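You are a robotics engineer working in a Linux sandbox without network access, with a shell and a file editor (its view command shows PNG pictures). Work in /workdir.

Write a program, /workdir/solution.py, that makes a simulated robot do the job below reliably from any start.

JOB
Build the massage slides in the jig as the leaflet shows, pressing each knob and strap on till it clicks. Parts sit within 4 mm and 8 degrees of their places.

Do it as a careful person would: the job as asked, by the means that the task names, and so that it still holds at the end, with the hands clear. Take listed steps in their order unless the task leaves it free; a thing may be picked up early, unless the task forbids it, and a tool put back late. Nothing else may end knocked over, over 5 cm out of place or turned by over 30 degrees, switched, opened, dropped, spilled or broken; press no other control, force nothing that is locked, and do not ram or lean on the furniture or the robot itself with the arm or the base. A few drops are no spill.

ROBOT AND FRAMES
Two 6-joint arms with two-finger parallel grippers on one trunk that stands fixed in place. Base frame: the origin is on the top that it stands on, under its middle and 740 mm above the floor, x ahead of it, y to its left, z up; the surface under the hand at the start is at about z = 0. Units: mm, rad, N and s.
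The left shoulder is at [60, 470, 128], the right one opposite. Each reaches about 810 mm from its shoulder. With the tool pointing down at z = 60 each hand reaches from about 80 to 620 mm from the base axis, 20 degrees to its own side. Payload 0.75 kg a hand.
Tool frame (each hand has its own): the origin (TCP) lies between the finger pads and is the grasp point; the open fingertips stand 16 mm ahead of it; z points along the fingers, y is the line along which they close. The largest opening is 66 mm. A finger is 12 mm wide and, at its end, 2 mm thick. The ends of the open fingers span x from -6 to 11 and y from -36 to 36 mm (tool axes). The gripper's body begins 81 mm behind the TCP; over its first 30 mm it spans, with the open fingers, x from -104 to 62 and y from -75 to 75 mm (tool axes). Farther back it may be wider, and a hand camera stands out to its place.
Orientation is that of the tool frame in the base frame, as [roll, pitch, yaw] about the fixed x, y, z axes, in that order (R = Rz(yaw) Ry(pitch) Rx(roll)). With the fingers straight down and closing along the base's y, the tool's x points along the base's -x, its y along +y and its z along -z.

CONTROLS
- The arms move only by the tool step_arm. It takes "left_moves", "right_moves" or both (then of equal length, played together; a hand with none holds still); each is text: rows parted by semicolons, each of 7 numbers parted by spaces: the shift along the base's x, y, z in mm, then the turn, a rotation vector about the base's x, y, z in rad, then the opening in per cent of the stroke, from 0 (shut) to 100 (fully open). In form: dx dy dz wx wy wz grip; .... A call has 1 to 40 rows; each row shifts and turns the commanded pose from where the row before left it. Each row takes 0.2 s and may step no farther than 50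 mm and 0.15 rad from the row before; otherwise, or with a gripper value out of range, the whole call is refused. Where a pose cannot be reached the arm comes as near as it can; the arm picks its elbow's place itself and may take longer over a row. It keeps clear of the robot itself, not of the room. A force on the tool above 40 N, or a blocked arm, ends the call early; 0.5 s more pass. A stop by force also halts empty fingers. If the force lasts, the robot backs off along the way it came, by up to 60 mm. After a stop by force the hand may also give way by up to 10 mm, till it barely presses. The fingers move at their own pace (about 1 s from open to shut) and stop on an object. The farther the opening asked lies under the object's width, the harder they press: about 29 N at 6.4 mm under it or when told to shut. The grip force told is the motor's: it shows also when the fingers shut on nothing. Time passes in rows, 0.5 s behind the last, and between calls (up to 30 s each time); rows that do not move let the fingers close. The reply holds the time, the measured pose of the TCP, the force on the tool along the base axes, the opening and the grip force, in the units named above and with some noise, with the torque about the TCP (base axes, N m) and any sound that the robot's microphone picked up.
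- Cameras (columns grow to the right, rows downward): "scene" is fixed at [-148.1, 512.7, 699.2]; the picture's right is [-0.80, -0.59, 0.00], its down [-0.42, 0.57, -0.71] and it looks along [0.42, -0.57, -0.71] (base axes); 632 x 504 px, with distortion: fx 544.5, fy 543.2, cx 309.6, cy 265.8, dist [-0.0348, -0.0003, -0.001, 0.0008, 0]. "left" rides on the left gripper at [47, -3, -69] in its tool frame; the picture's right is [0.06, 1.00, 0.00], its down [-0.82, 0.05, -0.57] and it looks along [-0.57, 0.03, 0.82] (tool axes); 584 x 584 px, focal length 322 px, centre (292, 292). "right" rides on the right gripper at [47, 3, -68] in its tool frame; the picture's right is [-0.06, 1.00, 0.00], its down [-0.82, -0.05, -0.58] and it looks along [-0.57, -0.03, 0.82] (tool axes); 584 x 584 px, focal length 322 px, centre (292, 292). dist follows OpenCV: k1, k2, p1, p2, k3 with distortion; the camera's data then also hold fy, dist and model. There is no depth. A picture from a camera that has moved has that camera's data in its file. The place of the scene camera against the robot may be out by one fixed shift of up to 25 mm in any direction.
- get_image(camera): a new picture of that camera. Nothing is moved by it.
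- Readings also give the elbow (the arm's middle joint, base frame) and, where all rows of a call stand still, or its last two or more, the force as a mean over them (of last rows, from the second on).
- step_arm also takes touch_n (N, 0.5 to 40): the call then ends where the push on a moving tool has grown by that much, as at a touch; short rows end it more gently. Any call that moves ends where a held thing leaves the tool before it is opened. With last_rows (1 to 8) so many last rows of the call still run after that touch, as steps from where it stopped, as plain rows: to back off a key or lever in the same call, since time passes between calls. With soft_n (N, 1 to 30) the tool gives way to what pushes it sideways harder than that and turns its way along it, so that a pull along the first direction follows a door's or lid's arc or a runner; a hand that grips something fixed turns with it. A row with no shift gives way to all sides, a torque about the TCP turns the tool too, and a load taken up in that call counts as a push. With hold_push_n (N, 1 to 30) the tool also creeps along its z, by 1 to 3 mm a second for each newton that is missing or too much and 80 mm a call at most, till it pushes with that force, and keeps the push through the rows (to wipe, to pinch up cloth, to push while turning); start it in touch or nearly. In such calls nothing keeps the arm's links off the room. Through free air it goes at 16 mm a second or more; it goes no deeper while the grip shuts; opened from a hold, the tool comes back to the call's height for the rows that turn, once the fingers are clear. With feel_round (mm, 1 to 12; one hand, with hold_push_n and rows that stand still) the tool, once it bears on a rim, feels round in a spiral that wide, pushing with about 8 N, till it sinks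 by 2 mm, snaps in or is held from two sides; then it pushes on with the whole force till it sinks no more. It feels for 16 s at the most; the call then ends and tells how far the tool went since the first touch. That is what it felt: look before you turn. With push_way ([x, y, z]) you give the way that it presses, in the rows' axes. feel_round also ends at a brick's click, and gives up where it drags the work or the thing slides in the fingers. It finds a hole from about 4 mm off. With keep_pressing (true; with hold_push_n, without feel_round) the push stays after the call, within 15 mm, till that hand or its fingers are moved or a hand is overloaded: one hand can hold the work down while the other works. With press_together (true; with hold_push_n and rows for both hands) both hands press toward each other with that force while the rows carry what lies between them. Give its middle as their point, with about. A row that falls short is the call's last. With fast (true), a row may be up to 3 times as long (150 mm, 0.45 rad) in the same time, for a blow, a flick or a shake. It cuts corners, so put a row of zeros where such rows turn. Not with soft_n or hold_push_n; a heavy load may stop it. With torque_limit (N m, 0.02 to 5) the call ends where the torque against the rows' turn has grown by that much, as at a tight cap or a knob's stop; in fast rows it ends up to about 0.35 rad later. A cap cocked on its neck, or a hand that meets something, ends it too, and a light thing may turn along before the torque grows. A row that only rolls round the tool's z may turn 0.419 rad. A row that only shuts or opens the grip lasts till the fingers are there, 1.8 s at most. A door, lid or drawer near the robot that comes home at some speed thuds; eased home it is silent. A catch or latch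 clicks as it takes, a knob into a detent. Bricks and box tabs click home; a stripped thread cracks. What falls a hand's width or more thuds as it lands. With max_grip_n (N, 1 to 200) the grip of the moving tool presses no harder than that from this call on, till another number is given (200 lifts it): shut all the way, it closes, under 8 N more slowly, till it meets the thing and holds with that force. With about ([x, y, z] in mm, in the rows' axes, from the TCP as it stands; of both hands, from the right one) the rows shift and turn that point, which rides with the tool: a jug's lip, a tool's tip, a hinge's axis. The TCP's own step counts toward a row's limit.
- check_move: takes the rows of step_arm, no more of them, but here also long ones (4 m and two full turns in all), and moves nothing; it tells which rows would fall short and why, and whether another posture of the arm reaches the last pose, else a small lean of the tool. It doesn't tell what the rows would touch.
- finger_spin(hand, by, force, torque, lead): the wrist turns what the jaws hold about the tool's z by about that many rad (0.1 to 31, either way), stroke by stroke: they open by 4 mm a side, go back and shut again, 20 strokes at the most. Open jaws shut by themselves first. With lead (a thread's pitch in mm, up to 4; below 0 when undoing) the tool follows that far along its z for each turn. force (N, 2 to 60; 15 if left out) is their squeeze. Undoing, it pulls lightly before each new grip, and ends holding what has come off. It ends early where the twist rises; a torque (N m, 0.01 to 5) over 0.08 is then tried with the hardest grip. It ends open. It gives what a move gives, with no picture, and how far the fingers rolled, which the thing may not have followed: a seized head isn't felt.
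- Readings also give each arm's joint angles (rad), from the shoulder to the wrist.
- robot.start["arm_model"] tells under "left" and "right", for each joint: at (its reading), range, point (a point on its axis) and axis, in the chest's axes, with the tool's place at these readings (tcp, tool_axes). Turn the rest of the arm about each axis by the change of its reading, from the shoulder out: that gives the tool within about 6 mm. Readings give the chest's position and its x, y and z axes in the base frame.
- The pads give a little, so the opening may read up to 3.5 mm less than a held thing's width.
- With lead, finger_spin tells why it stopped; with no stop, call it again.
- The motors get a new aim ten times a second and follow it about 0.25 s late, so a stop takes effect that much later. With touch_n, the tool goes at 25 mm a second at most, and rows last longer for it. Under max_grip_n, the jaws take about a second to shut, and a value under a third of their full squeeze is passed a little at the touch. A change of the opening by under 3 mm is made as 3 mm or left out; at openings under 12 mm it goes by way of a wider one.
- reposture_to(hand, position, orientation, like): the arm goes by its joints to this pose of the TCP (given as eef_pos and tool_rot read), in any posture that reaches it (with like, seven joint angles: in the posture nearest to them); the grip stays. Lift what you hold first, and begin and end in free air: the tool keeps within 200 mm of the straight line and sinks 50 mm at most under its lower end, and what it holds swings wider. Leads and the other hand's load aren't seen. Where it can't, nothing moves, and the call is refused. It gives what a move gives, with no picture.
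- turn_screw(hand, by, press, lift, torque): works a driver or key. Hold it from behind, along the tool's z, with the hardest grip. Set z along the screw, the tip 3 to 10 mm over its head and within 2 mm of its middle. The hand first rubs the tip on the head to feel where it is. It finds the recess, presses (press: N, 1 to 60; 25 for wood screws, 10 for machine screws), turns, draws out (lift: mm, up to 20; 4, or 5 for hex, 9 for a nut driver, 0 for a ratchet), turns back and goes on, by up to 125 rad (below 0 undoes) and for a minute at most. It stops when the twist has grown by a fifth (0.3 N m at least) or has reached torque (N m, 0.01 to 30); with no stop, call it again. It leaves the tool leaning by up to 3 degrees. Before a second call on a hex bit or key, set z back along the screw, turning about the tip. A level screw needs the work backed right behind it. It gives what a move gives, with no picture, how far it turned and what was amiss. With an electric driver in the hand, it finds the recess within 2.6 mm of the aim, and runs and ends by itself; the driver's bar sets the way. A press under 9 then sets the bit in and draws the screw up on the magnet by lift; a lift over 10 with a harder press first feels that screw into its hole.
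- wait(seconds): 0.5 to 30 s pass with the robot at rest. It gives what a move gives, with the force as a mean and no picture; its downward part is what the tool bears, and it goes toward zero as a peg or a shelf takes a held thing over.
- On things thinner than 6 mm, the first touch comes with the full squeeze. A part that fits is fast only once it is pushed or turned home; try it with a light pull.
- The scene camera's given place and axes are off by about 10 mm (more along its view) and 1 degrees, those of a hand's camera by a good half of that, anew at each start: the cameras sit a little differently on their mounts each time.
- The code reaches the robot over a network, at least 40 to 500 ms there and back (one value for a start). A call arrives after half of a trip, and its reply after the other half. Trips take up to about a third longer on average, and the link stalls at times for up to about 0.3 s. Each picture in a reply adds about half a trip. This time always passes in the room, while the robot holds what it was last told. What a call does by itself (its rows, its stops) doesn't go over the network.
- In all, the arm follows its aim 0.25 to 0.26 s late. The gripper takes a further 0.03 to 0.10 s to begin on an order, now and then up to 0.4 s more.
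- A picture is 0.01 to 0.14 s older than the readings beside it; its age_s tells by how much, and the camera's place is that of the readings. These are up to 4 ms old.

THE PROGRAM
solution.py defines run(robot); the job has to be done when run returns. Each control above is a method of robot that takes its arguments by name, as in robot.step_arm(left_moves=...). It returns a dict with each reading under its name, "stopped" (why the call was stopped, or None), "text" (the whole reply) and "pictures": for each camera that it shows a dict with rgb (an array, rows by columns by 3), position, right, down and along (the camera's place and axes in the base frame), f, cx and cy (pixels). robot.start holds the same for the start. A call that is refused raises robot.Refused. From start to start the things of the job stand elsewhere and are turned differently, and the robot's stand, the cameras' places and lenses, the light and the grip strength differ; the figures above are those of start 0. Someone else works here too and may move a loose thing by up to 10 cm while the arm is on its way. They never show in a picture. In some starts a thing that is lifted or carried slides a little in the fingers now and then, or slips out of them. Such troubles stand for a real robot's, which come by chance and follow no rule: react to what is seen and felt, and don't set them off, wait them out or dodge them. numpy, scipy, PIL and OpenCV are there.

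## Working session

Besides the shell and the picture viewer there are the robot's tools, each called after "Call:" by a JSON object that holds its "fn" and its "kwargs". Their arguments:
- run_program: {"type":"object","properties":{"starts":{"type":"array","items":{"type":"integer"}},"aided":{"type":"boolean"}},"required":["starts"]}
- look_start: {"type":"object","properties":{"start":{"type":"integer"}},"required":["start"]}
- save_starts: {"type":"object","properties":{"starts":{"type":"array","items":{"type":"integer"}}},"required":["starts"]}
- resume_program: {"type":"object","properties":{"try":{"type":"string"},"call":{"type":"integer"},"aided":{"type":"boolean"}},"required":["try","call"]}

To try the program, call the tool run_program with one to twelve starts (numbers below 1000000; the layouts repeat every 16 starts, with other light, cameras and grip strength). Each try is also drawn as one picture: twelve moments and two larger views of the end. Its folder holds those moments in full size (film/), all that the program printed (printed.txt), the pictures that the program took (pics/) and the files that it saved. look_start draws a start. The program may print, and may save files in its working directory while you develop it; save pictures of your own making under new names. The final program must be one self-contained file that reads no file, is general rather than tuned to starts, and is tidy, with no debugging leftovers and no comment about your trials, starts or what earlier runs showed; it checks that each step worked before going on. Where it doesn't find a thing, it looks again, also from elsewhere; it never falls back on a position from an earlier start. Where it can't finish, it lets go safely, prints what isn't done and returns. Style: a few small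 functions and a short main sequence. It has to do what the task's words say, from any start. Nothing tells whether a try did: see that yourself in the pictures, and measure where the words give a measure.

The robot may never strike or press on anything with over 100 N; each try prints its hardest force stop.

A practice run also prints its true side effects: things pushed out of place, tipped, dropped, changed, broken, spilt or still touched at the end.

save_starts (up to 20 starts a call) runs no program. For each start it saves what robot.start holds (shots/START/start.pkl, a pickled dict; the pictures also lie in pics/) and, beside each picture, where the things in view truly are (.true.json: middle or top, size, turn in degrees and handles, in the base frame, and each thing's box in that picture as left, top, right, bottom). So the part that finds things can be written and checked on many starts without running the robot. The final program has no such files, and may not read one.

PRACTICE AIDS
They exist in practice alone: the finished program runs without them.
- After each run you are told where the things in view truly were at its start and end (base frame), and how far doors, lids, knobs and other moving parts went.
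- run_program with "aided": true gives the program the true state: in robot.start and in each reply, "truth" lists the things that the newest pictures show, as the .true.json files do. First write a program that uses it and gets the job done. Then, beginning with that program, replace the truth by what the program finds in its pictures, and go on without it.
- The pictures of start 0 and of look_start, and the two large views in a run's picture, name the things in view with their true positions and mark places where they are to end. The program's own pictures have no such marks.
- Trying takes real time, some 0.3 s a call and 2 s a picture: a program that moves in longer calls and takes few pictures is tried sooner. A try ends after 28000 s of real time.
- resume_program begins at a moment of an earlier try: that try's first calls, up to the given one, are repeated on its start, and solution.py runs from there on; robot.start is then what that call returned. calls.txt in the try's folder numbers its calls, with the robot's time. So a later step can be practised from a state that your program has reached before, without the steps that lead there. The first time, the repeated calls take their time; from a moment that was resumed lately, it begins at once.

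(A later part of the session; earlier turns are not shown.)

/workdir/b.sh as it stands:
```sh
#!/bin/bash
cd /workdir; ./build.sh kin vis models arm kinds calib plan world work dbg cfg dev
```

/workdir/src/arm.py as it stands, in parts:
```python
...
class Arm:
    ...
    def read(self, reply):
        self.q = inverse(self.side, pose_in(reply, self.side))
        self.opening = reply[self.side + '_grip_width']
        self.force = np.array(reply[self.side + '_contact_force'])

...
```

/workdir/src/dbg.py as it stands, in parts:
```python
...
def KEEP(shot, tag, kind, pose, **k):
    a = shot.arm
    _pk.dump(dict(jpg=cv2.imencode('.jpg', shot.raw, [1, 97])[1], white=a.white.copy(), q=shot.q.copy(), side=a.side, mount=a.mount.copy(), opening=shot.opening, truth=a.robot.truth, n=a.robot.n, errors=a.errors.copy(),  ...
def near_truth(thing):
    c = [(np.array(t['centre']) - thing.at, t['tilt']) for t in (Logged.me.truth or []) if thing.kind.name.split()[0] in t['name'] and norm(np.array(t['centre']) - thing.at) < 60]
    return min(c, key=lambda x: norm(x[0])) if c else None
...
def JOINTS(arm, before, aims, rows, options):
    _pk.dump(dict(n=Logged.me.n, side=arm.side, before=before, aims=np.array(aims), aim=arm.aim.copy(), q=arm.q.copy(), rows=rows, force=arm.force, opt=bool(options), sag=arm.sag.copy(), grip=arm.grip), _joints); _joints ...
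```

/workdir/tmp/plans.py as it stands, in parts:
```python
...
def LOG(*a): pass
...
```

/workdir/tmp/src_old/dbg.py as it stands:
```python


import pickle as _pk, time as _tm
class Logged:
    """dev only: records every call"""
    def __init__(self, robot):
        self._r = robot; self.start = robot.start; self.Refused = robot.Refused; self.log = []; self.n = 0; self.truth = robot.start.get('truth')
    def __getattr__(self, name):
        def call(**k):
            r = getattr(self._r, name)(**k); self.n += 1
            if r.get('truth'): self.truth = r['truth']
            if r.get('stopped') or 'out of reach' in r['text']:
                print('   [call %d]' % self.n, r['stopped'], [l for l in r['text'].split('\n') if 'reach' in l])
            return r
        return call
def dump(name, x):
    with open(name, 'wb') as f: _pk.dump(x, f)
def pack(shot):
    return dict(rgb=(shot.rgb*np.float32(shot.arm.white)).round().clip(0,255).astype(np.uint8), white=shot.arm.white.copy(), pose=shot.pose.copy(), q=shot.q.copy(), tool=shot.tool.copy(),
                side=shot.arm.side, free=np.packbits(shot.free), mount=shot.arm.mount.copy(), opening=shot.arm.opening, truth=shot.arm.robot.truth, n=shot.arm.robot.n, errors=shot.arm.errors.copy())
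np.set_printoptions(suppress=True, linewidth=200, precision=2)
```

```bash
cd /workdir; cat src/world.py
```

```text
# ---------------------------------------------------------------- the bench

SURVEY = [(170, 690, 0), (300, 660, 0), (260, 420, 0), (400, 480, -0.2), (400, 200, -0.2), (300, 170, 0), (170, 200, 0)]
UPRIGHT_YAWS = np.radians(np.arange(-130, -49, 4))
WORK_AREA = np.array([(25, -690), (720, 560)])      # x in the base frame, y counted from the jig


class Thing:
    """Something on the table: where it was last seen, and where it was put in its place (its home), if it was."""

    def __init__(self, kind, pose):
        self.kind, self.pose, self.home = kind, pose, None

    @property
    def at(self):
        return apply(self.pose, np.mean(self.kind.bounds, 0))

    @property
    def box(self):
        return box(self.pose, *self.kind.bounds)

    @property
    def shape(self):
        return self.kind.solid, self.pose


class Bench:
    """The two arms and all that is known about the table."""

    def __init__(self, robot):
        self.arms = [Arm(robot, side) for side in SHOULDER]
        self.jig = self.working = None
        self.things, self.shots, self.misses = [], [], []
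        self.dice = np.random.default_rng(0)

    def all(self, *kinds):
        return [t for t in self.things if any(t.kind is kind for kind in kinds)]

    def obstacles(self, but=None):
        return FIXTURES + [t.box for t in self.things if t is not but]

    def backdrop(self, kind):
        """The shapes against which a part's outline does not show."""
        if kind is not STRAP:
            return []
        return ([(rim, self.jig.pose) for rim in RIMS] + [(ARM_FOOT, frame(p * (1, 1, 0))) for p in SHOULDER.values()]
                + [(slot, sole.pose) for slot, sole in product(SLOTS, self.all(*SOLES.values()))]
                + [t.shape for t in self.all(STRAP) if t.home is not None])

    def in_work_area(self, pts):
        p = pts[..., :2] - (0, self.jig.at[1])
        return ((p > WORK_AREA[0]) & (p < WORK_AREA[1])).all(-1)

    def level_at(self, point, but=None):
        """The height of whatever a small part would lie on there."""
        under = [t.pose[2, 3] for t in self.all(JIG, TRAY, *SOLES.values())
                 if t is not but and (abs(apply(inv(t.pose), point)[:2]) < t.kind.bounds[1][:2]).all()]
        return round(max(under, default=0))

    def go(self, arm, goal, within=6.0, load=None):
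        """Take one arm to a pose, with the other one out of its way. `load` is the part that it holds."""
        if self.working not in (None, arm):
            self.park(self.working)
        self.working = arm
        balls = hand_balls(max(arm.opening, arm.grip))
        if load:
            carried = np.array(load.kind.balls, float)
            carried[:, :3] = apply(inv(arm.pose) @ load.pose, carried[:, :3])
            balls = np.vstack([balls, carried])
        arm.run(route(arm, goal, balls, self.obstacles(load)), within)

    def park(self, arm):
        self.go(arm, frame((280, -MIRROR[arm.side] * 620, 320), tool_down(0)), 20)
        self.working = None

    def look_from(self, arm, T):
        arm.grip = FULL_OPENING
        self.go(arm, T, 12)
        return arm.look()

    def look_at(self, point):
        """A picture of a place, from one of the easier viewpoints."""
        choices = []
        for arm in self.arms:
            views, lean = viewpoints(arm, point, (240, 300), self.obstacles())
            cost = 3 * lean + abs(arm.joints(views)) @ (0, 0, 0, 1, 0, 0.4) + 0.6 * (arm is not self.working)
            choices += zip(cost + self.dice.random(len(cost)), [arm] * len(cost), views)
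        if choices:
            return self.look_from(*min(choices, key=lambda c: c[0])[1:])

    def collect(self, kind, sights):
        """Add the parts of a kind that are new in some pictures. `sights` holds (picture, place, spread)."""
        fits = []
        for shot, near, spread in sights:
            levels = {self.level_at(near + (x, y, 0)) for x, y in product(np.linspace(-spread, spread, 9), repeat=2)}
            anywhere = kind.cell < 4 and spread < 200
            view = shot.without([t.shape for t in self.all(kind, LEAFLET)] + self.backdrop(kind))
            for level in levels if anywhere else [0]:
                fits += [f for f in spot(view, kind, near, spread, level)
                         if not anywhere or self.level_at(Thing(kind, f.pose).at) == level]
        for found in sorted(fits, key=lambda f: -f.count * f.share ** 3):
            new = Thing(kind, found.pose)
            taken = FIXTURES[1:] + [t.box for t in self.all(kind)]
            doubts = sum(k is kind and norm(place - new.at) < 15 for k, place in self.misses)
            if len(self.all(kind)) < kind.count and self.in_work_area(new.at) and distance(new.at, taken) > 5 and doubts < 2:
                self.things.append(new)
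                LOG('  found', kind.name, new.at, found.share, found.count, 'truth', near_truth(new))

    def hunt(self, kinds, hints):
        """Look at the hinted places, then at ever farther ones, until no part of those kinds is missing."""
        grid = [np.array((x, y + self.jig.at[1], 0)) for x in (100, 250, 400, 550) for y in range(-600, 501, 180)]
        grid.sort(key=lambda p: norm(p - hints).min())
        for count in (4, len(grid), len(grid)):
            for point in [*hints, *hints, *grid[:count]]:
                missing = [kind for kind in kinds if len(self.all(kind)) < kind.count]
                if not missing:
                    return
                LOG('  hunt', [k.name for k in missing], point)
                shot = self.look_at(point)
                if shot: KEEP(shot, 'hunt', missing[0], frame(point))
                for kind in missing if shot else []:
                    self.collect(kind, [(shot, point, 170)])
            self.misses = []
        raise Trouble('a %s was not found' % missing[0].name)

    def lose(self, thing):
        self.things.remove(thing)
        self.misses.append((thing.kind, thing.at))

    def survey(self):
        self.park(self.arms[1])
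        self.shots = []
        for arm in self.arms:
            shots = [self.look_from(arm, frame((x, -MIRROR[arm.side] * y, 330), tool_down(0, lean))) for x, y, lean in SURVEY]
            arm.learn_camera(shots)
            self.shots += shots

    def recalibrate(self):
        self.jig.pose = calibrate(self.arms, self.jig.pose)
        for shot in self.shots:
            shot.develop()

    def find_jig(self):
        fits = [f for shot in self.shots for f in spot_jig(shot, (330, 0), 520)]
        if not fits:
            raise Trouble('the jig was not found')
        self.jig = Thing(JIG, max(fits, key=lambda f: f.count).pose)
        self.things = [self.jig]
        for found in fits:
            if norm(found.pose[:3, 3] - self.jig.at) < 150:
                note(found.shot, JIG, found.pose)
        for shot, kind in product(self.shots, SOLES.values()):
            for found in spot(shot, kind, *sight_of(shot)[1:]):
                note(shot, kind, found.pose, SOLE_HEIGHT)
        self.recalibrate()

    def find_leaflet(self):
        shots = [s for s in self.shots if np.isnan([seen.level for seen in s.arm.sightings]).any()]
        score, T = search(shots, LEAFLET_PROBES, apply(self.jig.pose, (0, 220, 0)), 170, UPRIGHT_YAWS, 5)[0]
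        best = max((fit(s, T, leaflet_marks, [15, 15, 3, 0.01, 0.01, 0.06], (10, 8, 5, 3, 2)) for s in shots),
                   key=lambda f: f.count * f.share)
        self.things.append(Thing(LEAFLET, (best.pose if agrees(best, LEAFLET) else T) @ LEAFLET_FACE))

    def calibrate_on(self, arm, thing, count):
        """Look at the jig or a sole from postures that differ as much as they can."""
        views, lean = viewpoints(arm, thing.at, (240, 320, 420), self.obstacles())
        q = arm.joints(views)
        easy = (abs(q[:, 5]) < 2.0) & (abs(q[:, 3]) < 0.7) & (views[:, 2, 3] < 330)
        views, q, lean = views[easy], q[easy], lean[easy]
        taken, picks = [s.q for s in arm.sightings] or [arm.q], []
        for _ in range(min(count, len(views))):
            picks.append((norm((q[:, None] - taken) * (2, 2, 2, 1.5, 1, 0.6)).min(1) - lean).argmax())
            taken.append(q[picks[-1]])
        for i in sorted(picks, key=lambda i: q[i, 5]):
            shot = self.look_from(arm, views[i])
            self.shots.append(shot)
            for found in spot_jig(shot, thing.at, 100) if thing is self.jig else spot(shot, thing.kind, thing.at, 140):
                note(shot, thing.kind, found.pose, np.nan if thing is self.jig else SOLE_HEIGHT)
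        self.recalibrate()
        LOG('calibrated', arm.side, thing.kind.name, len(picks), len(arm.sightings), self.jig.pose[:2, 3], np.degrees(arm.errors[:6]), arm.errors[6:9], np.degrees(arm.errors[9:]))

    def take_stock(self, kinds):
        """Find the large parts anew, in the pictures so far and, if need be, in more."""
        self.things = self.all(JIG, LEAFLET)
        for kind in kinds:
            self.collect(kind, [sight_of(shot) for shot in self.shots])
        self.hunt(kinds, apply(self.jig.pose, [(400, 0, 0), (-400, 0, 0)]))

    def get_to_know(self):
        self.survey()
        self.find_jig()
        self.find_leaflet()
        self.take_stock(SOLES.values())
        for arm in self.arms[::-1]:
            self.calibrate_on(arm, self.jig, 5)
            self.calibrate_on(arm, min(self.all(*SOLES.values()), key=lambda t: norm(t.at - SHOULDER[arm.side])), 3)
        self.take_stock([*SOLES.values(), TRAY, STRAP])
        self.hunt(KNOBS.values(), np.array([t.at for t in self.all(TRAY)]))

    def free_stops(self, thing):
        """Poses in which a part could be laid down on the bare table."""
        kind, boxes = thing.kind, self.obstacles(thing)[1:]
        spots = [(x, y + self.jig.at[1], 0) for x in range(70, 480, 40) for y in range(-520, 441, 40)]
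        yaws = turns(1 if len(kind.symmetries) > 2 else 12)
        poses = np.concatenate([frame(np.array(spots)[:, None], rot(Z, yaws)).reshape(-1, 4, 4) @ rest.pose for rest in kind.rests])
        balls = np.array(kind.balls, float)
        poses = poses[self.in_work_area(apply(poses, balls[:, :3]) - (25, 0, 0)).all(1)]
        poses = poses[clearance(poses, balls, [box(frame(), (0, 0, 0), (1, 1, 1))] + boxes) > 22]
        return self.dice.permutation(poses)[:700]


def sight_of(shot):
    """A picture with the place that it shows best, and how far round it."""
    return shot, shot.on_plane(shot.centre * (1, 0.65), 0), int(shot.pose[2, 3])


def spot_jig(shot, near, spread):
    score, T = search([shot], JIG_PROBES, near, spread, UPRIGHT_YAWS, JIG.cell)[0]
    found = score > 0.2 and fit(shot, raised(T, JIG_HEIGHT), jig_marks, [15] * 3 + [0.06] * 3, (10, 10, 6, 4, 3, 2))
    return [found] if found and found.share > 0.7 else []
```

```bash
cd /workdir; cat src/work.py src/dbg.py src/cfg.py src/dev.py; cat build.sh
```

```text
# ---------------------------------------------------------------- handling a part

PADS = frame((2.5, 0, 11))
SHIFTS = [frame(p) for p in ((0, 0, 0), (5, 0, 0), (-5, 0, 0), (0, 0, 5))]
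PIVOTS = [PADS @ frame(R=rot(Y, a)) @ inv(PADS) for a in np.arange(-7, 8) * 0.07]


class Errand:
    """One arm takes a part and brings it to its place, or to a stop on the way there."""

    def __init__(self, bench, thing, hop):
        self.bench, self.thing, self.hop = bench, thing, hop
        self.arm, self.kind, self.held, self.measured = hop.arm, thing.kind, None, False

    def others(self, but=None, above=0.0):
        """The shapes of the parts that may hide it in a picture: those that reach above a height."""
        return [t.shape for t in self.bench.all(STRAP, *KNOBS.values(), *SOLES.values()) if t is not but and t.at[2] > above]

    def find_lying(self, shot, shift):
        """Bring the part's pose up to date. Gives the shift and turn from where it was thought to be."""
        shot = shot.without(self.others(self.thing, self.thing.at[2] - 12) + self.bench.backdrop(self.kind))
        found = refit(shot, self.kind, self.thing.pose, shift)
        if not agrees(found, self.kind):
            found = [*spot(shot, self.kind, self.thing.at, 15, self.bench.level_at(self.thing.at, self.thing)), found][0]
        LOG('  lying', self.kind.name, found.share, found.count, gap(self.thing.pose, found.pose), 'truth', near_truth(Thing(self.kind, found.pose))); KEEP(shot, 'lying', self.kind, found.pose)
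        if found.share < 0.65 or found.count < 25:
            self.bench.lose(self.thing)
            raise Trouble('the %s is not where it was' % self.kind.name)
        change, self.thing.pose = gap(self.thing.pose, found.pose), found.pose
        return change

    def find_held(self):
        """Take a picture, and measure in it how the part sits in the fingers, in which it may have slid."""
        def marks(s, T):
            return [(pts * scale[:3], tangents * scale[:3], *look) for pts, tangents, *look in kind.marks(s, T * scale)]

        def after(slide, rise, reaches):
            found = fit(view, shot.tool @ slide @ self.held, marks, (3, 1.5, rise, sway, sway, sway), reaches, shot.tool[:3, :3])
            inside = kind.solid.mask(view, found.pose * scale) * view.free > 0
            fill = (tone[inside] > 0).sum() / (inside.sum() + 1)
            return found.share * min(1, fill / 0.85) ** 2 * min(1, found.count / 22), found.pose

        shot, kind, grip, scale = self.arm.look(), self.kind, self.hop.grip, np.ones(4)
        if not self.holds():
            raise Trouble('the %s has slipped out of the fingers' % kind.name)
        if grip.squashes is not None and shot.opening < 0.85 * grip.width:
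            scale[grip.squashes] = max(0.47, shot.opening / grip.width)
        view, sway = shot.without(self.bench.backdrop(kind)), kind.sway if grip.final else 0.1
        tone = view.tone(kind.tone)
        merit, pose = after(frame(), 0.03, (4, 3, 2)) if self.measured else after(frame(), 2.5, (16, 12, 8, 5, 3, 2))
        if merit < 0.75 or not grip.final:
            slides = [shift @ pivot for shift, pivot in product(SHIFTS, PIVOTS if sway > 1e-3 else [frame()])]
            other = max((after(slide, 2.5, (20, 16, 12, 8, 5, 3, 2)) for slide in slides), key=lambda f: f[0])
            LOG('  slid?', merit, other[0])
            merit, pose = other if other[0] > merit + 0.1 else (merit, pose)
        LOG('  held', merit, gap(self.held, inv(shot.tool) @ pose), (inv(shot.tool) @ pose)[:3, 3], 'open', self.arm.opening); KEEP(view, 'held', kind, pose, squash=(grip.squashes, grip.width))
        if merit > (0.55 if grip.final else 0.8):
            self.held, self.measured = inv(shot.tool) @ pose, True
        elif grip.final:
            raise Trouble('the %s does not sit well in the fingers' % kind.name)
        self.thing.pose = shot.tool @ self.held
        return shot

    def holds(self):
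        return self.arm.grip == 0 and self.arm.opening > 0.3 * self.hop.grip.width

    def take(self):
        arm, thing, local = self.arm, self.thing, self.hop.local
        arm.grip = self.hop.grip.opening
        self.bench.go(arm, thing.pose @ local @ BACK, 3)
        change = self.find_lying(arm.look(), 8)
        if norm(change[:3]) > 15 or norm(change[3:]) > 0.2:
            raise Trouble('the %s has been moved' % self.kind.name)
        arm.move(thing.pose @ local @ frame((0, 0, -22)), 2)
        arm.move(thing.pose @ local, 1.2)
        self.held = inv(arm.pose) @ thing.pose
        arm.set_grip(0)
        LOG('  gripped', arm.opening, arm.force, gap(thing.pose @ local, arm.pose))
        if not self.holds():
            raise Trouble('the fingers shut beside the %s' % self.kind.name)
        arm.move(raised(arm.pose, 40), 6)
        self.find_held()

    def carry_over(self, pose, height):
        self.thing.pose = self.arm.pose @ self.held
        self.bench.go(self.arm, raised(pose, height) @ inv(self.held), 2.5, self.thing)

    def height_over(self, pose):
        return (self.arm.pose @ self.held)[2, 3] - pose[2, 3]

    def lower(self, pose, heights):
        """Go down in short steps, each of which makes up for the error of the one before, until the part bears."""
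        for height in heights:
            q = self.arm.steer(raised(pose, height) @ inv(self.held), self.held[:3, 3])
            if not self.arm.follow([q], height > self.kind.entry):
                raise Trouble('the %s was stopped on its way down' % self.kind.name)
            LOG('   down', height, (self.arm.pose @ self.held)[:3, 3] - pose[:3, 3], self.arm.force)
            if self.height_over(pose) > height + 3 and self.arm.force[2] > 7:
                return

    def release(self):
        """Open the fingers and draw back. Gives a picture from there."""
        self.thing.pose = self.arm.pose @ self.held
        self.arm.relax()
        self.arm.set_grip(self.hop.grip.opening)
        self.arm.move(self.arm.pose @ BACK, 8)
        return self.arm.look()

    def set_down(self, pose):
        self.carry_over(pose, 35)
        self.find_held()
        self.lower(pose, (20, 14, 10, 6, 3, 0, -3))
        self.find_lying(self.release(), 8)

    def find_base(self, shot, base):
        """Bring the pose of the jig or of a sole in it up to date."""
        def near(T):
            return fit(shot, T, base.kind.marks, [3] * 3 + [0.015] * 3, (12, 8, 5, 3, 2))

        shot = shot.without(self.others(base, base.at[2]))
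        found = near(base.pose)
        if found.share < 0.85 and base is not self.bench.jig:
            starts = [frame((x, y, 0)) @ base.home for x, y in product((-4, 0, 4), repeat=2)]
            found = max([found, *map(near, starts)], key=lambda f: f.share * f.count)
        LOG('  base', found.share, found.count, gap(base.pose, found.pose)); KEEP(shot, 'base', base.kind, found.pose)
        if agrees(found, base.kind):
            base.pose = found.pose
        elif base is not self.bench.jig:
            raise Trouble('the %s is not seen under the %s' % (base.kind.name, self.kind.name))

    def align(self, base, seat):
        """Hover ever lower over the part's place, measuring both in each picture. Gives the part's goal."""
        form = inv(base.pose @ seat) @ self.hop.target
        form = min(self.kind.symmetries, key=lambda S: norm(gap(form, S)[3:]))
        for i, height in enumerate(self.kind.hovers):
            if i:
                self.arm.move(raised(base.pose @ seat @ form, height) @ inv(self.held), 1.5)
            else:
                self.carry_over(base.pose @ seat @ form, height)
            self.find_base(self.find_held(), base)
        return base.pose @ seat @ form

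    def press(self, goal):
        """Push the part on until it clicks; where it stands on a rim, let the hand feel for the way in."""
        arm, entry = self.arm, self.kind.entry
        arm.heard = ''
        self.lower(goal, (entry + 2.5, entry + 0.5, *np.arange(entry - 2, -1.5, -2.5)))
        for _ in range(10):
            if 'snap' in arm.heard or self.height_over(goal) > entry - 3 or arm.force[2] > 27:
                break
            arm.push(6)
            LOG('   push', (arm.pose @ self.held)[:3, 3] - goal[:3, 3], arm.force)
        if 'snap' not in arm.heard:
            arm.send([], hold=5, hold_push_n=28, feel_round=3, push_way=[0, 0, -1])
            LOG('   felt', (arm.pose @ self.held)[:3, 3] - goal[:3, 3], arm.force)
        return 'snap' in arm.heard

    def put_in_place(self, base, seat):
        goal = self.align(base, seat)
        if base is self.bench.jig:
            self.lower(goal, (10, 7.5, 4, 0, -3))
            return self.check_seated(goal, seat)
        clicked = self.press(goal)
        KEEP(self.arm.look(), 'seated' if clicked else 'stuck', self.kind, goal, base=base.pose, held=self.held, seat=seat, basekind=base.kind.name)
        if not clicked:
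            raise Trouble('the %s did not click' % self.kind.name)
        KEEP(self.release(), 'after', self.kind, goal, base=base.pose, held=self.held, seat=seat, basekind=base.kind.name)
        self.thing.pose = self.thing.home = goal

    def check_seated(self, goal, seat):
        shot = self.release()
        self.thing.pose = goal
        self.find_lying(shot, 4)
        jig = fit(shot.without(self.others()), self.bench.jig.pose, jig_marks, [3] * 3 + [0.015] * 3, (8, 5, 3, 2))
        off = gap(jig.pose @ seat, self.thing.pose)
        LOG('  seated', jig.share, jig.count, off)
        if norm(off[:2]) > 3.2 or off[2] > 2.5 or norm(off[3:]) > 0.035:
            raise Trouble('the %s does not lie flat in its pocket' % self.kind.name)
        self.thing.home = self.thing.pose

    def give_up(self, origin):
        """After trouble: lay a part that is still held back where it came from; else open and draw back."""
        if self.holds():
            self.arm.move(raised(self.arm.pose, 20), 8)
            self.carry_over(origin, 35)
            self.lower(origin, (20, 15, 10, 6, 3, 0))
            self.release()
        elif self.arm.grip == 0:
            self.release()
            self.bench.lose(self.thing)


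# ---------------------------------------------------------------- the job

Step = namedtuple('Step', 'kind base seat')
STEPS = ([Step(kind, JIG, frame((POCKET_X * MIRROR[foot], 0, SOLE_HEIGHT))) for foot, kind in SOLES.items()]
         + [Step(KNOBS[colour], SOLES[foot], frame((x * MIRROR[foot], y, 0)))
            for colour, foot in product(KNOBS, SOLES) for x, y, c in PEGS if c == colour]
         + [Step(STRAP, sole, frame((0, SLOT_Y, 0))) for sole in SOLES.values()])


def choose(bench, steps):
    """The loose part to use for the first step, so that those for the later ones have short ways, too."""
    kind = steps[0].kind
    if len(bench.all(kind)) < kind.count:
        bench.hunt([kind], np.array([place * (1, 1, 0) for k, place in bench.misses if k is kind][-1:]))
    loose = [t for t in bench.all(kind) if t.home is None]
    goals = [bench.all(step.base)[0].pose @ step.seat for step in steps if step.kind is kind]
    return loose[optimize.linear_sum_assignment([[norm(t.at - T[:3, 3]) ** 2 for t in loose] for T in goals])[1][0]]


def install(bench, steps):
    """Do the first of these steps, in as many moves and attempts as that takes."""
    kind, base, seat = steps[0].kind, bench.all(steps[0].base)[0], steps[0].seat
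    for _ in range(14):
        thing = choose(bench, steps)
        STATE(bench, len(STEPS) - len(steps))
        task = (bench.arms, kind, thing.pose, base.pose @ seat)
        hop = first_hop(*task, [], bench.obstacles(thing)) or first_hop(*task, bench.free_stops(thing), bench.obstacles(thing))
        if not hop:
            raise Trouble('no way was found for the %s' % kind.name)
        errand, origin = Errand(bench, thing, hop), thing.pose
        try:
            errand.take()
            if hop.last:
                return errand.put_in_place(base, seat)
            errand.set_down(hop.target)
        except Trouble as why:
            LOG('TROUBLE', why)
            errand.give_up(origin)
    raise Trouble('a %s could not be put in its place' % kind.name)


import pickle as _pk, time as _tm, traceback as _tb
np.set_printoptions(suppress=True, linewidth=220, precision=2)
class Logged:
    """dev only: records every call"""
    me = None
    def __init__(self, robot):
        self._r = robot; self.start = robot.start; self.Refused = robot.Refused; self.n = 0; self.truth = robot.start.get('truth'); Logged.me = self; self.last = robot.start
    def __getattr__(self, name):
        def call(**k):
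            r = getattr(self._r, name)(**k); self.n += 1
            if r.get('truth'): self.truth = r['truth']
            if name != 'get_image': self.last = r
            lines = [l[:200] for l in r['text'].split('\n') if l and 'joints allow' not in l and not l.startswith(('left_', 'right_', 'chest', 'clock', 'stops so far'))]
            if name == 'get_image': lines = [l for l in lines if 'heard' in l]
            if lines: LOG('   said:', lines)
            return r
        return call
_log = open('log.txt', 'w'); _t0 = _tm.time(); _kept = open('kept.pkl', 'wb')
def LOG(*a):
    print('[%d %ds]' % (Logged.me.n, _tm.time() - _t0), *[round(float(x), 2) if isinstance(x, (float, np.floating)) else x for x in a], file=_log, flush=True)
def dump(name, x):
    with open(name, 'wb') as f: _pk.dump(x, f)
def KEEP(shot, tag, kind, pose, **k):
    a = shot.arm
    _pk.dump(dict(jpg=cv2.imencode('.jpg', shot.raw, [1, 97])[1], white=a.white.copy(), q=shot.q.copy(), side=a.side, mount=a.mount.copy(), opening=shot.opening, truth=a.robot.truth, n=a.robot.n, errors=a.errors.copy(), tag=tag, kind=kind.name, pose=pose, free=cv2.imencode('.png', shot.free)[1], **k), _kept); _kept.flush()
def near_truth(thing):
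    c = [(np.array(t['centre']) - thing.at, t['tilt']) for t in (Logged.me.truth or []) if thing.kind.name.split()[0] in t['name'] and norm(np.array(t['centre']) - thing.at) < 60]
    return min(c, key=lambda x: norm(x[0])) if c else None
_states = open('states.pkl', 'wb')
def STATE(bench, job):
    _pk.dump(dict(n=Logged.me.n, job=job, arms=[{k: v for k, v in vars(a).items() if k not in ('robot', 'sightings')} for a in bench.arms],
                  things=[(t.kind.name, t.pose, t.home) for t in bench.things], working=bench.working and bench.working.side), _states); _states.flush()
def restored(robot):
    import base64, zlib
    d = _pk.loads(zlib.decompress(base64.b64decode(SAVED)))
    kinds = {k.name: k for k in [*SOLES.values(), *KNOBS.values(), STRAP, JIG, TRAY, LEAFLET]}
    init, Arm.__init__ = Arm.__init__, lambda *a: None
    bench = Bench(robot); Arm.__init__ = init
    for a, v in zip(bench.arms, d['arms']):
        vars(a).update(v); a.robot = robot; a.sightings = []
        if v.get('aim') is None: a.rest_at(robot.start)
    for name, pose, placed in d['things']:
        bench.things.append(Thing(kinds[name], pose)); bench.things[-1].home = placed if not isinstance(placed, bool) else pose if placed else None
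    bench.jig = bench.all(JIG)[0]; bench.working = {a.side: a for a in bench.arms}.get(d['working'])
    robot.n += d['n']
    return bench, d['job']
_joints = open('joints.pkl', 'wb')
def JOINTS(arm, before, aims, rows, options):
    _pk.dump(dict(n=Logged.me.n, side=arm.side, before=before, aims=np.array(aims), aim=arm.aim.copy(), q=arm.q.copy(), rows=rows, force=arm.force, opt=bool(options), sag=arm.sag.copy(), grip=arm.grip), _joints); _joints.flush()
SKIP = ()
SAVED = None
def run(robot):
    robot = Logged(robot)
    try:
        if SAVED:
            bench, first = restored(robot)
        else:
            bench, first = Bench(robot), 0
            bench.get_to_know()
        for i in range(first, len(STEPS)):
            if i not in SKIP:
                install(bench, STEPS[i:])
                LOG('DONE', i, STEPS[i].kind.name)
        bench.park(bench.working)
        LOG('ALL DONE'); print('all done')
    except Exception as e:
        LOG(_tb.format_exc()); print(repr(e))
#!/bin/bash
# usage: build.sh part1 part2 ...
cd /workdir; for p in "$@"; do cat src/$p.py; done > solution.py; python3 -c "import ast;ast.parse(open('/workdir/solution.py').read())"
```

```bash
cd /workdir/tmp; ls; cat lib.py plans.py resume.py l.sh v.py sub.py; ls ../runs
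```

```text
a.png
a.py
b.png
b.py
ba2.py
ba_fing.py
ba_jig.py
ba_knob.py
ba_sole.py
ba_strap.py
base.py
c.png
c.py
cal.py
ev1.pkl
ev1.py
ev2.py
j.py
j2.py
jig_ba2.pkl
k.py
kb.py
l.sh
left0.png
left1.png
lib.py
m.png
m1.png
mk015.py
plans.py
reach.py
resume.py
right0.png
right1.png
scene0.png
scene1.png
sole2.pkl
sole_tex.npy
src_old
sub.py
t1.py
t2.py
t3.py
t4.py
t5.py
t6.py
t7.py
t_knob.py
t_tray.py
v.py
import sys,pickle,json,glob,time
for _p in ('kin','vis','models','arm','kinds','calib','plan'): exec(open('/workdir/src/%s.py'%_p).read())
np.set_printoptions(suppress=True,linewidth=200,precision=2)
def loadpic(path):
    p=json.load(open(path.replace('.png','.json'))); p['rgb']=cv2.imread(path)[...,::-1].copy(); return p
def save(name,rgb): cv2.imwrite('/workdir/tmp/'+name,np.clip(rgb,0,255).astype(np.uint8)[...,::-1])
def tile(ims,n):
    h=max(i.shape[0] for i in ims); w=max(i.shape[1] for i in ims)
    ims=[np.pad(i,((0,h-i.shape[0]),(0,w-i.shape[1]),(0,0))) for i in ims]
    ims+= [np.zeros_like(ims[0])]*(-len(ims)%n)
    return np.vstack([np.hstack(ims[i:i+n]) for i in range(0,len(ims),n)])
def fake_arm(d):
    a=Arm.__new__(Arm); a.side=d['side']; a.errors=d['errors'].copy(); a.mount=d['mount']; a.white=d['white']; a.opening=d['opening']; a.sag=np.zeros(6); a.sightings=[]; return a
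def unpack(d,arm=None):
    a=arm or fake_arm(d); a.opening=d['opening']
    s=Shot(dict(rgb=d['rgb'],f=322.1,cx=292.,cy=292.),a,d['q']); s.truth=d['truth']; s.n=d['n']; s.side=d['side']; s.d=d
    return s
def survey(n):
    D=pickle.load(open('/workdir/runs/%s_start%d/shots.pkl'%('008' if n<4 else '009',n),'rb'))
    arms={d['side']:fake_arm(d) for d in D}
    return [unpack(d,arms[d['side']]) for d in D],arms
def mosaic(shots,xr=(-50,800),yr=(-900,900),s=0.8,z=5):
    xs=np.arange(xr[1],xr[0],-1/s); ys=np.arange(yr[1],yr[0],-1/s)
    Y,X=np.meshgrid(ys,xs); P=np.stack([X,Y,0*X+z],-1)
    out=np.zeros(X.shape+(3,)); best=np.full(X.shape,1e9)
    for sh in shots:
        uv=sh.pixels(np.eye(4),P); ok=sh.at(sh.free,uv,cv2.BORDER_CONSTANT)>0
        d=np.linalg.norm(P-sh.pose[:3,3],axis=-1); ok&=(d<best)&(apply(inv(sh.pose),P)[...,2]>10)
        out[ok]=sh.at(sh.rgb,uv)[ok]; best[ok]=d[ok]
    return out.clip(0,255)
def draw(shot,T,marks,im=None,c=(0,255,0),k=1):
    im=cv2.resize(shot.rgb.clip(0,255).astype(np.uint8),None,fx=k,fy=k,interpolation=cv2.INTER_CUBIC) if im is None else im
    for m in marks(shot,T):
        if len(m[0]):
            for u in (shot.pixels(T,m[0])+.5)*k-.5: cv2.circle(im,tuple((u*4).round().astype(int).tolist()),2,c,-1,cv2.LINE_AA,2)
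    return im
def crop(im,uv,r):
    u,v=int(uv[0]),int(uv[1]); im=np.pad(im,((r,r),(r,r),(0,0))); u=min(max(u,0),im.shape[1]-2*r); v=min(max(v,0),im.shape[0]-2*r); return im[v:v+2*r,u:u+2*r]
def calibrated(n,verbose=False):
    S,arms=survey(n); best=(0,None); F=[]
    for i,s in enumerate(S):
        sc,T=search([s],JIG_PROBES,(330,0),520,np.radians(np.arange(-120,-59,5)),5)[0]
        if sc>.2:
            f=fit(s,raised(T,10),jig_marks,[15,15,15,.06,.06,.06],(10,10,6,4,3,2)); F.append(f); best=max(best,(sc,i,f.pose))
    for f in F:
        if norm(f.pose[:2,3]-best[2][:2,3])<150: note(f)
    jig=calibrate(arms.values(),best[2])
    for s in S: s.develop()
    return S,arms,jig
def load(run,name='shots.pkl'):
    D=pickle.load(open(glob.glob('/workdir/runs/%s*/'%run)[0]+name,'rb')); return [unpack(d) for d in D]
KINDS={k.name:k for k in [*SOLES.values(),*KNOBS.values(),STRAP,JIG,TRAY]}
def kept(run,test=lambda d:True):
    f=open(glob.glob('/workdir/runs/%s*/'%run)[0]+'kept.pkl','rb'); out=[]
    while True:
        try: d=pickle.load(f)
        except Exception: return out
        if test(d):
            d['rgb']=cv2.imdecode(d['jpg'],1); s=unpack(d); s.kind=KINDS[d['kind']]; s.T=d['pose']; s.tag=d['tag']; s.masked=copy(s); s.masked.free=cv2.imdecode(d['free'],0); out.append(s)

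def marks_of(s):
    if s.d.get('squash') is None or s.d['squash'][0] is None: return s.kind.marks
    sc=np.ones(4); k=s.d['opening']/s.d['squash'][1]; sc[s.d['squash'][0]]=max(.47,k) if k<.85 else 1
    return lambda shot,T: [(p*sc[:3],t*sc[:3],*l) for p,t,*l in s.kind.marks(shot,T*sc)]
def draw_found(s,T,marks,k=1):
    im=cv2.resize(s.rgb.clip(0,255).astype(np.uint8),None,fx=k,fy=k,interpolation=cv2.INTER_CUBIC)
    for m in marks(s.masked,T):
        if not len(m[0]): continue
        pts,goal,n,ok=find_marks(s.masked,T,*m,2)
        if not len(pts): continue
        uv=s.pixels(T,pts); z=apply(inv(s.pose)@T,pts)[:,2]; good=ok&(abs(((goal-uv)*n).sum(1))<np.maximum(1.2,.7*s.f/z))
        for u,g in zip((uv+.5)*k-.5,good): cv2.circle(im,tuple((u*4).round().astype(int).tolist()),4,(0,255,0) if g else (255,0,255),-1,cv2.LINE_AA,2)
    return im
def states(run):
    f=open(glob.glob('/workdir/runs/%s*/'%run)[0]+'states.pkl','rb'); D=[]
    while True:
        try: D.append(pickle.load(f))
        except Exception: return D
from lib import *
exec(open('/workdir/src/world.py').read())
def LOG(*a): pass
def layout(n):
    st=pickle.load(open('/workdir/shots/%d/start.pkl'%n,'rb')); return st
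for run in ('018_start0','018_start5','018_start13'):
    D=states(run)[0]; K={**KINDS,'leaflet':LEAFLET}
    b=Bench.__new__(Bench); b.dice=np.random.default_rng(0); b.arms=[]
    for v in D['arms']: a=Arm.__new__(Arm); vars(a).update(v); b.arms.append(a)
    b.things=[Thing(K[n],p) for n,p,_ in D['things'] if 'knob' not in n]; b.jig=b.all(JIG)[0]
    for foot,k in SOLES.items(): b.all(k)[0].pose=b.jig.pose@frame((POCKET_X*MIRROR[foot],0,SOLE_HEIGHT))
    for t,foot in zip(sorted(b.all(STRAP),key=lambda t:t.at[1]),SOLES):
        goal=b.all(SOLES[foot])[0].pose@frame((0,SLOT_Y,0)); out=[]; t0=time.time()
        for _ in range(6):
            task=(b.arms,STRAP,t.pose,goal); h=first_hop(*task,[],b.obstacles(t)) or first_hop(*task,b.free_stops(t),b.obstacles(t))
            if not h: out.append('NONE'); break
            out.append((h.arm.side[0],[g is h.grip for g in STRAP.grips].index(True),h.target[:3,3].round().tolist())); t.pose=h.target
            if h.last: break
        print(run,foot,out,round(time.time()-t0))
import sys,pickle,glob,base64,zlib
if len(sys.argv)<2 or sys.argv[1]=='-':
    open('/workdir/src/cfg.py','w').write('SKIP = %s\nSAVED = None\n'%(sys.argv[2] if len(sys.argv)>2 else '()')); sys.exit()
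f=open(glob.glob('/workdir/runs/%s*/'%sys.argv[1])[0]+'states.pkl','rb'); D=[]
while True:
    try: D.append(pickle.load(f))
    except Exception: break
if len(sys.argv)<3: print([(d['n'],d['job']) for d in D]); sys.exit()
S=[d for d in D if d['n']==int(sys.argv[2])][-1]
open('/workdir/src/cfg.py','w').write('SKIP = %s\nSAVED = %r\n'%(sys.argv[3] if len(sys.argv)>3 else '()',base64.b64encode(zlib.compress(pickle.dumps(S))).decode()))
#!/bin/bash
# l.sh RUN [grep -v pattern]
cat /workdir/runs/$1*/log.txt | grep -v "${2:-zzzz}" | sed 's/^\[\([0-9]*\) [0-9]*s\]/\1/; s/np.int64//g; s/array//g' | awk '{$1=$1};1' | cut -c1-${3:-170}
from lib import *
ns=[int(a) for a in sys.argv[2:] if a.isdigit()]; tags=[a for a in sys.argv[2:] if not a.isdigit() and a[0]!='-']
S=kept(sys.argv[1],lambda d:d['n'] in ns and (d['tag'] in tags if tags else d['tag']!='base')); ims=[]
for s in S:
    im=draw_found(s,s.T,marks_of(s)) if '-p' not in sys.argv else s.rgb.clip(0,255).astype(np.uint8).copy()
    if '-z' in sys.argv: im=crop(draw_found(s,s.T,marks_of(s),k=3),s.pixels(s.T,(0,0,5))*3,200)
    if '-s' in sys.argv: im=cv2.resize(im,None,fx=.66,fy=.66,interpolation=cv2.INTER_AREA)
    cv2.putText(im,'%d %s'%(s.n,s.tag),(5,20),0,0.7,(0,0,255),2); ims.append(im)
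save('m.png',tile(ims,min(len(ims),4 if '-z' in sys.argv or '-s' in sys.argv else 3)))
def sub(f,*pairs):
    s=open('/workdir/src/%s.py'%f).read()
    for a,b in pairs:
        assert s.count(a)==1,(f,a,s.count(a))
        s=s.replace(a,b)
    open('/workdir/src/%s.py'%f,'w').write(s)
002_start1
003_start0
004_start0
006_start9
007_start5
008_start0
008_start1
008_start2
008_start3
009_start10
009_start11
009_start12
009_start13
009_start14
009_start15
009_start4
009_start5
009_start6
009_start7
009_start8
009_start9
010_start5
010_start9
011_start9
012_start9
013_start15
013_start9
014_start9
015_start9
016_start9
017_start9
018_start0
018_start13
018_start5
```

```bash
cd /workdir/tmp; python3 - <<'E'
s=open('lib.py').read()
s=s.replace("for _p in ('kin','vis','models','arm','kinds','calib','plan'):","def LOG(*a): pass\ndef KEEP(*a,**k): pass\ndef JOINTS(*a): pass\ndef near_truth(t): return None\nfor _p in ('kin','vis','models','arm','kinds','calib','plan','world','work'):")
open('lib.py','w').write(s)
s=open('plans.py').read()
s=s.replace("exec(open('/workdir/src/world.py').read())\ndef LOG(*a): pass\n","")
open('plans.py','w').write(s)
E
time python3 plans.py
```

```text
018_start0 right [('r', 36, [331.0, -574.0, 26.0]), ('r', 48, [470.0, -505.0, 13.0]), ('r', 0, [358.0, -161.0, 32.0])] 5
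018_start0 left [('l', 39, [99.0, 234.0, 26.0]), ('r', 46, [270.0, -625.0, 13.0]), ('r', 0, [360.0, -50.0, 32.0])] 5
018_start5 right [('r', 51, [430.0, -814.0, 13.0]), ('r', 0, [365.0, -349.0, 32.0])] 2
018_start5 left [('l', 10, [321.0, 165.0, 26.0]), ('r', 50, [110.0, -694.0, 13.0]), ('r', 0, [364.0, -238.0, 32.0])] 5
018_start13 right [('r', 46, [230.0, -599.0, 13.0]), ('r', 0, [365.0, -255.0, 32.0])] 2
018_start13 left [('l', 51, [110.0, 121.0, 13.0]), ('r', 1, [365.0, -144.0, 32.0])] 3
real	0m24.505s
user	0m20.918s
sys	0m0.727s
```

```bash
cd /workdir; python3 tmp/resume.py -; ./b.sh
```

```text
(no output)
```

Call:
{"fn": "run_program", "kwargs": {"starts": [13,1,6,14], "aided": true}}

```text
start 13: the program ran to its end; ended at 1755 s after 1010 calls; force stops 0; side effects: none; picture: runs/019_start13/film.png
truly, at the start (base frame, mm): left-foot massage sole middle [179.0, 201.0, 15.0], turned 115.0 degrees; right-foot massage sole middle [372.0, -615.0, 15.0], turned -50.0 degrees; large red knob middle [258.0, -9.0, 12.0], turned -79.0 degrees; ribbed green knob middle [305.0, 0.0, 11.0], turned -79.0 degrees; small white knob middle [249.0, 38.0, 11.0], turned -79.0 degrees; ribbed green knob middle [202.0, 28.0, 11.0], turned -79.0 degrees; large red knob middle [164.0, -28.0, 12.0], turned -79.0 degrees; ribbed green knob middle [211.0, -19.0, 11.0], turned -79.0 degrees; large red knob middle [296.0, 47.0, 12.0], turned -79.0 degrees; small white knob middle [155.0, 19.0, 11.0], turned -79.0 degrees; sandal strap middle [407.0, 192.0, 26.0], turned -124.0 degrees; large red knob middle [372.0, -434.0, 12.0], turned -96.0 degrees; ribbed green knob middle [281.0, -377.0, 11.0], turned -96.0 degrees; small white knob middle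 [276.0, -425.0, 11.0], turned -96.0 degrees; ribbed green knob middle [329.0, -382.0, 11.0], turned -96.0 degrees; large red knob middle [324.0, -429.0, 12.0], turned -96.0 degrees
truly, at the end (base frame, mm): left-foot massage sole middle [319.0, -145.0, 24.0], turned -90.0 degrees; right-foot massage sole middle [319.0, -257.0, 24.0], turned -90.0 degrees; large red knob middle [363.0, -162.0, 39.0], turned -94.0 degrees; ribbed green knob middle [362.0, -128.0, 39.0], turned -95.0 degrees; small white knob middle [249.0, 38.0, 11.0], turned -79.0 degrees; ribbed green knob middle [261.0, -145.0, 39.0], turned -109.0 degrees; large red knob middle [225.0, -145.0, 39.0], turned -94.0 degrees; ribbed green knob middle [328.0, -141.0, 39.0], turned -125.0 degrees; large red knob middle [403.0, -161.0, 39.0], turned -99.0 degrees; small white knob middle [155.0, 19.0, 11.0], turned -79.0 degrees; sandal strap middle [407.0, 192.0, 26.0], turned -124.0 degrees; large red knob middle [362.0, -240.0, 39.0], turned -66.0 degrees; ribbed green knob middle [261.0, -257.0, 39.0], turned -64.0 degrees; small white knob middle [279.0, -426.0, 11.0], turned -92.0 degrees; ribbed green knob middle [328.0, -261.0, 39.0], turned -76.0 degrees; large red knob middle [225.0, -257.0, 39.0], turned -51.0 degrees
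Trouble('a white knob could not be put in its place')

start 1: the program ran to its end; ended at 1627 s after 777 calls; force stops 0; side effects: none; picture: runs/019_start1/film.png
truly, at the start (base frame, mm): left-foot massage sole middle [266.0, 386.0, 15.0], turned -58.0 degrees; right-foot massage sole middle [249.0, -486.0, 15.0], turned 162.0 degrees; large red knob middle [245.0, 142.0, 12.0], turned -77.0 degrees; ribbed green knob middle [292.0, 153.0, 11.0], turned -77.0 degrees; small white knob middle [235.0, 189.0, 11.0], turned -77.0 degrees; ribbed green knob middle [188.0, 179.0, 11.0], turned -77.0 degrees; large red knob middle [152.0, 121.0, 12.0], turned -77.0 degrees; ribbed green knob middle [199.0, 132.0, 11.0], turned -77.0 degrees; large red knob middle [282.0, 200.0, 12.0], turned -77.0 degrees; small white knob middle [141.0, 168.0, 11.0], turned -77.0 degrees; sandal strap middle [567.0, 186.0, 26.0], turned 121.0 degrees; large red knob middle [312.0, -289.0, 12.0], turned -95.0 degrees; ribbed green knob middle [220.0, -232.0, 11.0], turned -95.0 degrees; small white knob middle [216.0, -280.0, 11.0], turned -95.0 degrees; ribbed green knob middle [268.0, -236.0, 11.0], turned -95.0 degrees; large red knob middle [264.0, -284.0, 12.0], turned -95.0 degrees
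truly, at the end (base frame, mm): left-foot massage sole middle [319.0, 6.0, 24.0], turned -90.0 degrees; right-foot massage sole middle [320.0, -107.0, 24.0], turned -90.0 degrees; large red knob middle [362.0, -10.0, 39.0], turned -76.0 degrees; ribbed green knob middle [361.0, 24.0, 39.0], turned -124.0 degrees; small white knob middle [235.0, 190.0, 11.0], turned -77.0 degrees; ribbed green knob middle [261.0, 6.0, 39.0], turned -62.0 degrees; large red knob middle [225.0, 6.0, 39.0], turned -77.0 degrees; ribbed green knob middle [328.0, 10.0, 39.0], turned -62.0 degrees; large red knob middle [403.0, -9.0, 39.0], turned -60.0 degrees; small white knob middle [141.0, 169.0, 11.0], turned -77.0 degrees; sandal strap middle [567.0, 186.0, 26.0], turned 121.0 degrees; large red knob middle [363.0, -91.0, 39.0], turned -76.0 degrees; ribbed green knob middle [262.0, -107.0, 39.0], turned -111.0 degrees; small white knob middle [212.0, -281.0, 11.0], turned -102.0 degrees; ribbed green knob middle [329.0, -112.0, 39.0], turned -80.0 degrees; large red knob middle [226.0, -107.0, 39.0], turned -80.0 degrees
Trouble('a white knob could not be put in its place')

start 6: the program ran to its end; ended at 1557 s after 787 calls; force stops 0; side effects: none; picture: runs/019_start6/film.png
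truly, at the start (base frame, mm): left-foot massage sole middle [386.0, 217.0, 15.0], turned -34.0 degrees; right-foot massage sole middle [245.0, -644.0, 15.0], turned 79.0 degrees; large red knob middle [299.0, -21.0, 12.0], turned -88.0 degrees; ribbed green knob middle [347.0, -18.0, 11.0], turned -88.0 degrees; small white knob middle [297.0, 27.0, 11.0], turned -88.0 degrees; ribbed green knob middle [249.0, 25.0, 11.0], turned -88.0 degrees; large red knob middle [203.0, -25.0, 12.0], turned -88.0 degrees; ribbed green knob middle [251.0, -23.0, 11.0], turned -88.0 degrees; large red knob middle [345.0, 30.0, 12.0], turned -88.0 degrees; small white knob middle [201.0, 23.0, 11.0], turned -88.0 degrees; sandal strap middle [571.0, 166.0, 26.0], turned 156.0 degrees; large red knob middle [343.0, -422.0, 12.0], turned -83.0 degrees; ribbed green knob middle [242.0, -386.0, 11.0], turned -83.0 degrees; small white knob middle [247.0, -434.0, 11.0], turned -83.0 degrees; ribbed green knob middle [289.0, -380.0, 11.0], turned -83.0 degrees; large red knob middle [295.0, -428.0, 12.0], turned -83.0 degrees
truly, at the end (base frame, mm): left-foot massage sole middle [321.0, -144.0, 24.0], turned -90.0 degrees; right-foot massage sole middle [321.0, -255.0, 24.0], turned -90.0 degrees; large red knob middle [364.0, -161.0, 39.0], turned -102.0 degrees; ribbed green knob middle [364.0, -127.0, 39.0], turned -102.0 degrees; small white knob middle [297.0, 28.0, 11.0], turned -88.0 degrees; ribbed green knob middle [330.0, -140.0, 39.0], turned -117.0 degrees; large red knob middle [227.0, -144.0, 39.0], turned -102.0 degrees; ribbed green knob middle [263.0, -144.0, 39.0], turned -102.0 degrees; large red knob middle [405.0, -160.0, 39.0], turned 3.0 degrees; small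 white knob middle [201.0, 23.0, 11.0], turned -88.0 degrees; sandal strap middle [571.0, 166.0, 26.0], turned 156.0 degrees; large red knob middle [364.0, -238.0, 39.0], turned -52.0 degrees; ribbed green knob middle [263.0, -255.0, 39.0], turned -53.0 degrees; small white knob middle [255.0, -430.0, 11.0], turned -91.0 degrees; ribbed green knob middle [330.0, -259.0, 39.0], turned -68.0 degrees; large red knob middle [227.0, -255.0, 39.0], turned -53.0 degrees
Trouble('a white knob could not be put in its place')

start 14: the program ran to its end; ended at 1429 s after 783 calls; force stops 0; side effects: none; picture: runs/019_start14/film.png
truly, at the start (base frame, mm): left-foot massage sole middle [409.0, 108.0, 15.0], turned -82.0 degrees; right-foot massage sole middle [205.0, -749.0, 15.0], turned -139.0 degrees; large red knob middle [330.0, -87.0, 12.0], turned -82.0 degrees; ribbed green knob middle [378.0, -80.0, 11.0], turned -82.0 degrees; small white knob middle [324.0, -39.0, 11.0], turned -82.0 degrees; ribbed green knob middle [276.0, -45.0, 11.0], turned -82.0 degrees; large red knob middle [235.0, -99.0, 12.0], turned -82.0 degrees; ribbed green knob middle [283.0, -93.0, 11.0], turned -82.0 degrees; large red knob middle [371.0, -33.0, 12.0], turned -82.0 degrees; small white knob middle [229.0, -51.0, 11.0], turned -82.0 degrees; sandal strap middle [561.0, -22.0, 26.0], turned 80.0 degrees; large red knob middle [319.0, -547.0, 12.0], turned -95.0 degrees; ribbed green knob middle [228.0, -490.0, 11.0], turned -95.0 degrees; small white knob middle [223.0, -538.0, 11.0], turned -95.0 degrees; ribbed green knob middle [275.0, -495.0, 11.0], turned -95.0 degrees; large red knob middle [271.0, -542.0, 12.0], turned -95.0 degrees
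truly, at the end (base frame, mm): left-foot massage sole middle [321.0, -243.0, 24.0], turned -90.0 degrees; right-foot massage sole middle [319.0, -355.0, 24.0], turned -90.0 degrees; large red knob middle [364.0, -260.0, 39.0], turned -114.0 degrees; ribbed green knob middle [364.0, -226.0, 39.0], turned -98.0 degrees; small white knob middle [324.0, -39.0, 11.0], turned -82.0 degrees; ribbed green knob middle [263.0, -243.0, 39.0], turned -98.0 degrees; large red knob middle [227.0, -243.0, 39.0], turned -82.0 degrees; ribbed green knob middle [330.0, -239.0, 39.0], turned -113.0 degrees; large red knob middle [405.0, -259.0, 39.0], turned -113.0 degrees; small white knob middle [229.0, -52.0, 11.0], turned -82.0 degrees; sandal strap middle [561.0, -22.0, 26.0], turned 80.0 degrees; large red knob middle [362.0, -338.0, 39.0], turned -50.0 degrees; ribbed green knob middle [261.0, -355.0, 39.0], turned -66.0 degrees; small white knob middle [226.0, -538.0, 11.0], turned -90.0 degrees; ribbed green knob middle [328.0, -359.0, 39.0], turned -66.0 degrees; large red knob middle [225.0, -355.0, 39.0], turned -50.0 degrees
Trouble('a white knob could not be put in its place')
```

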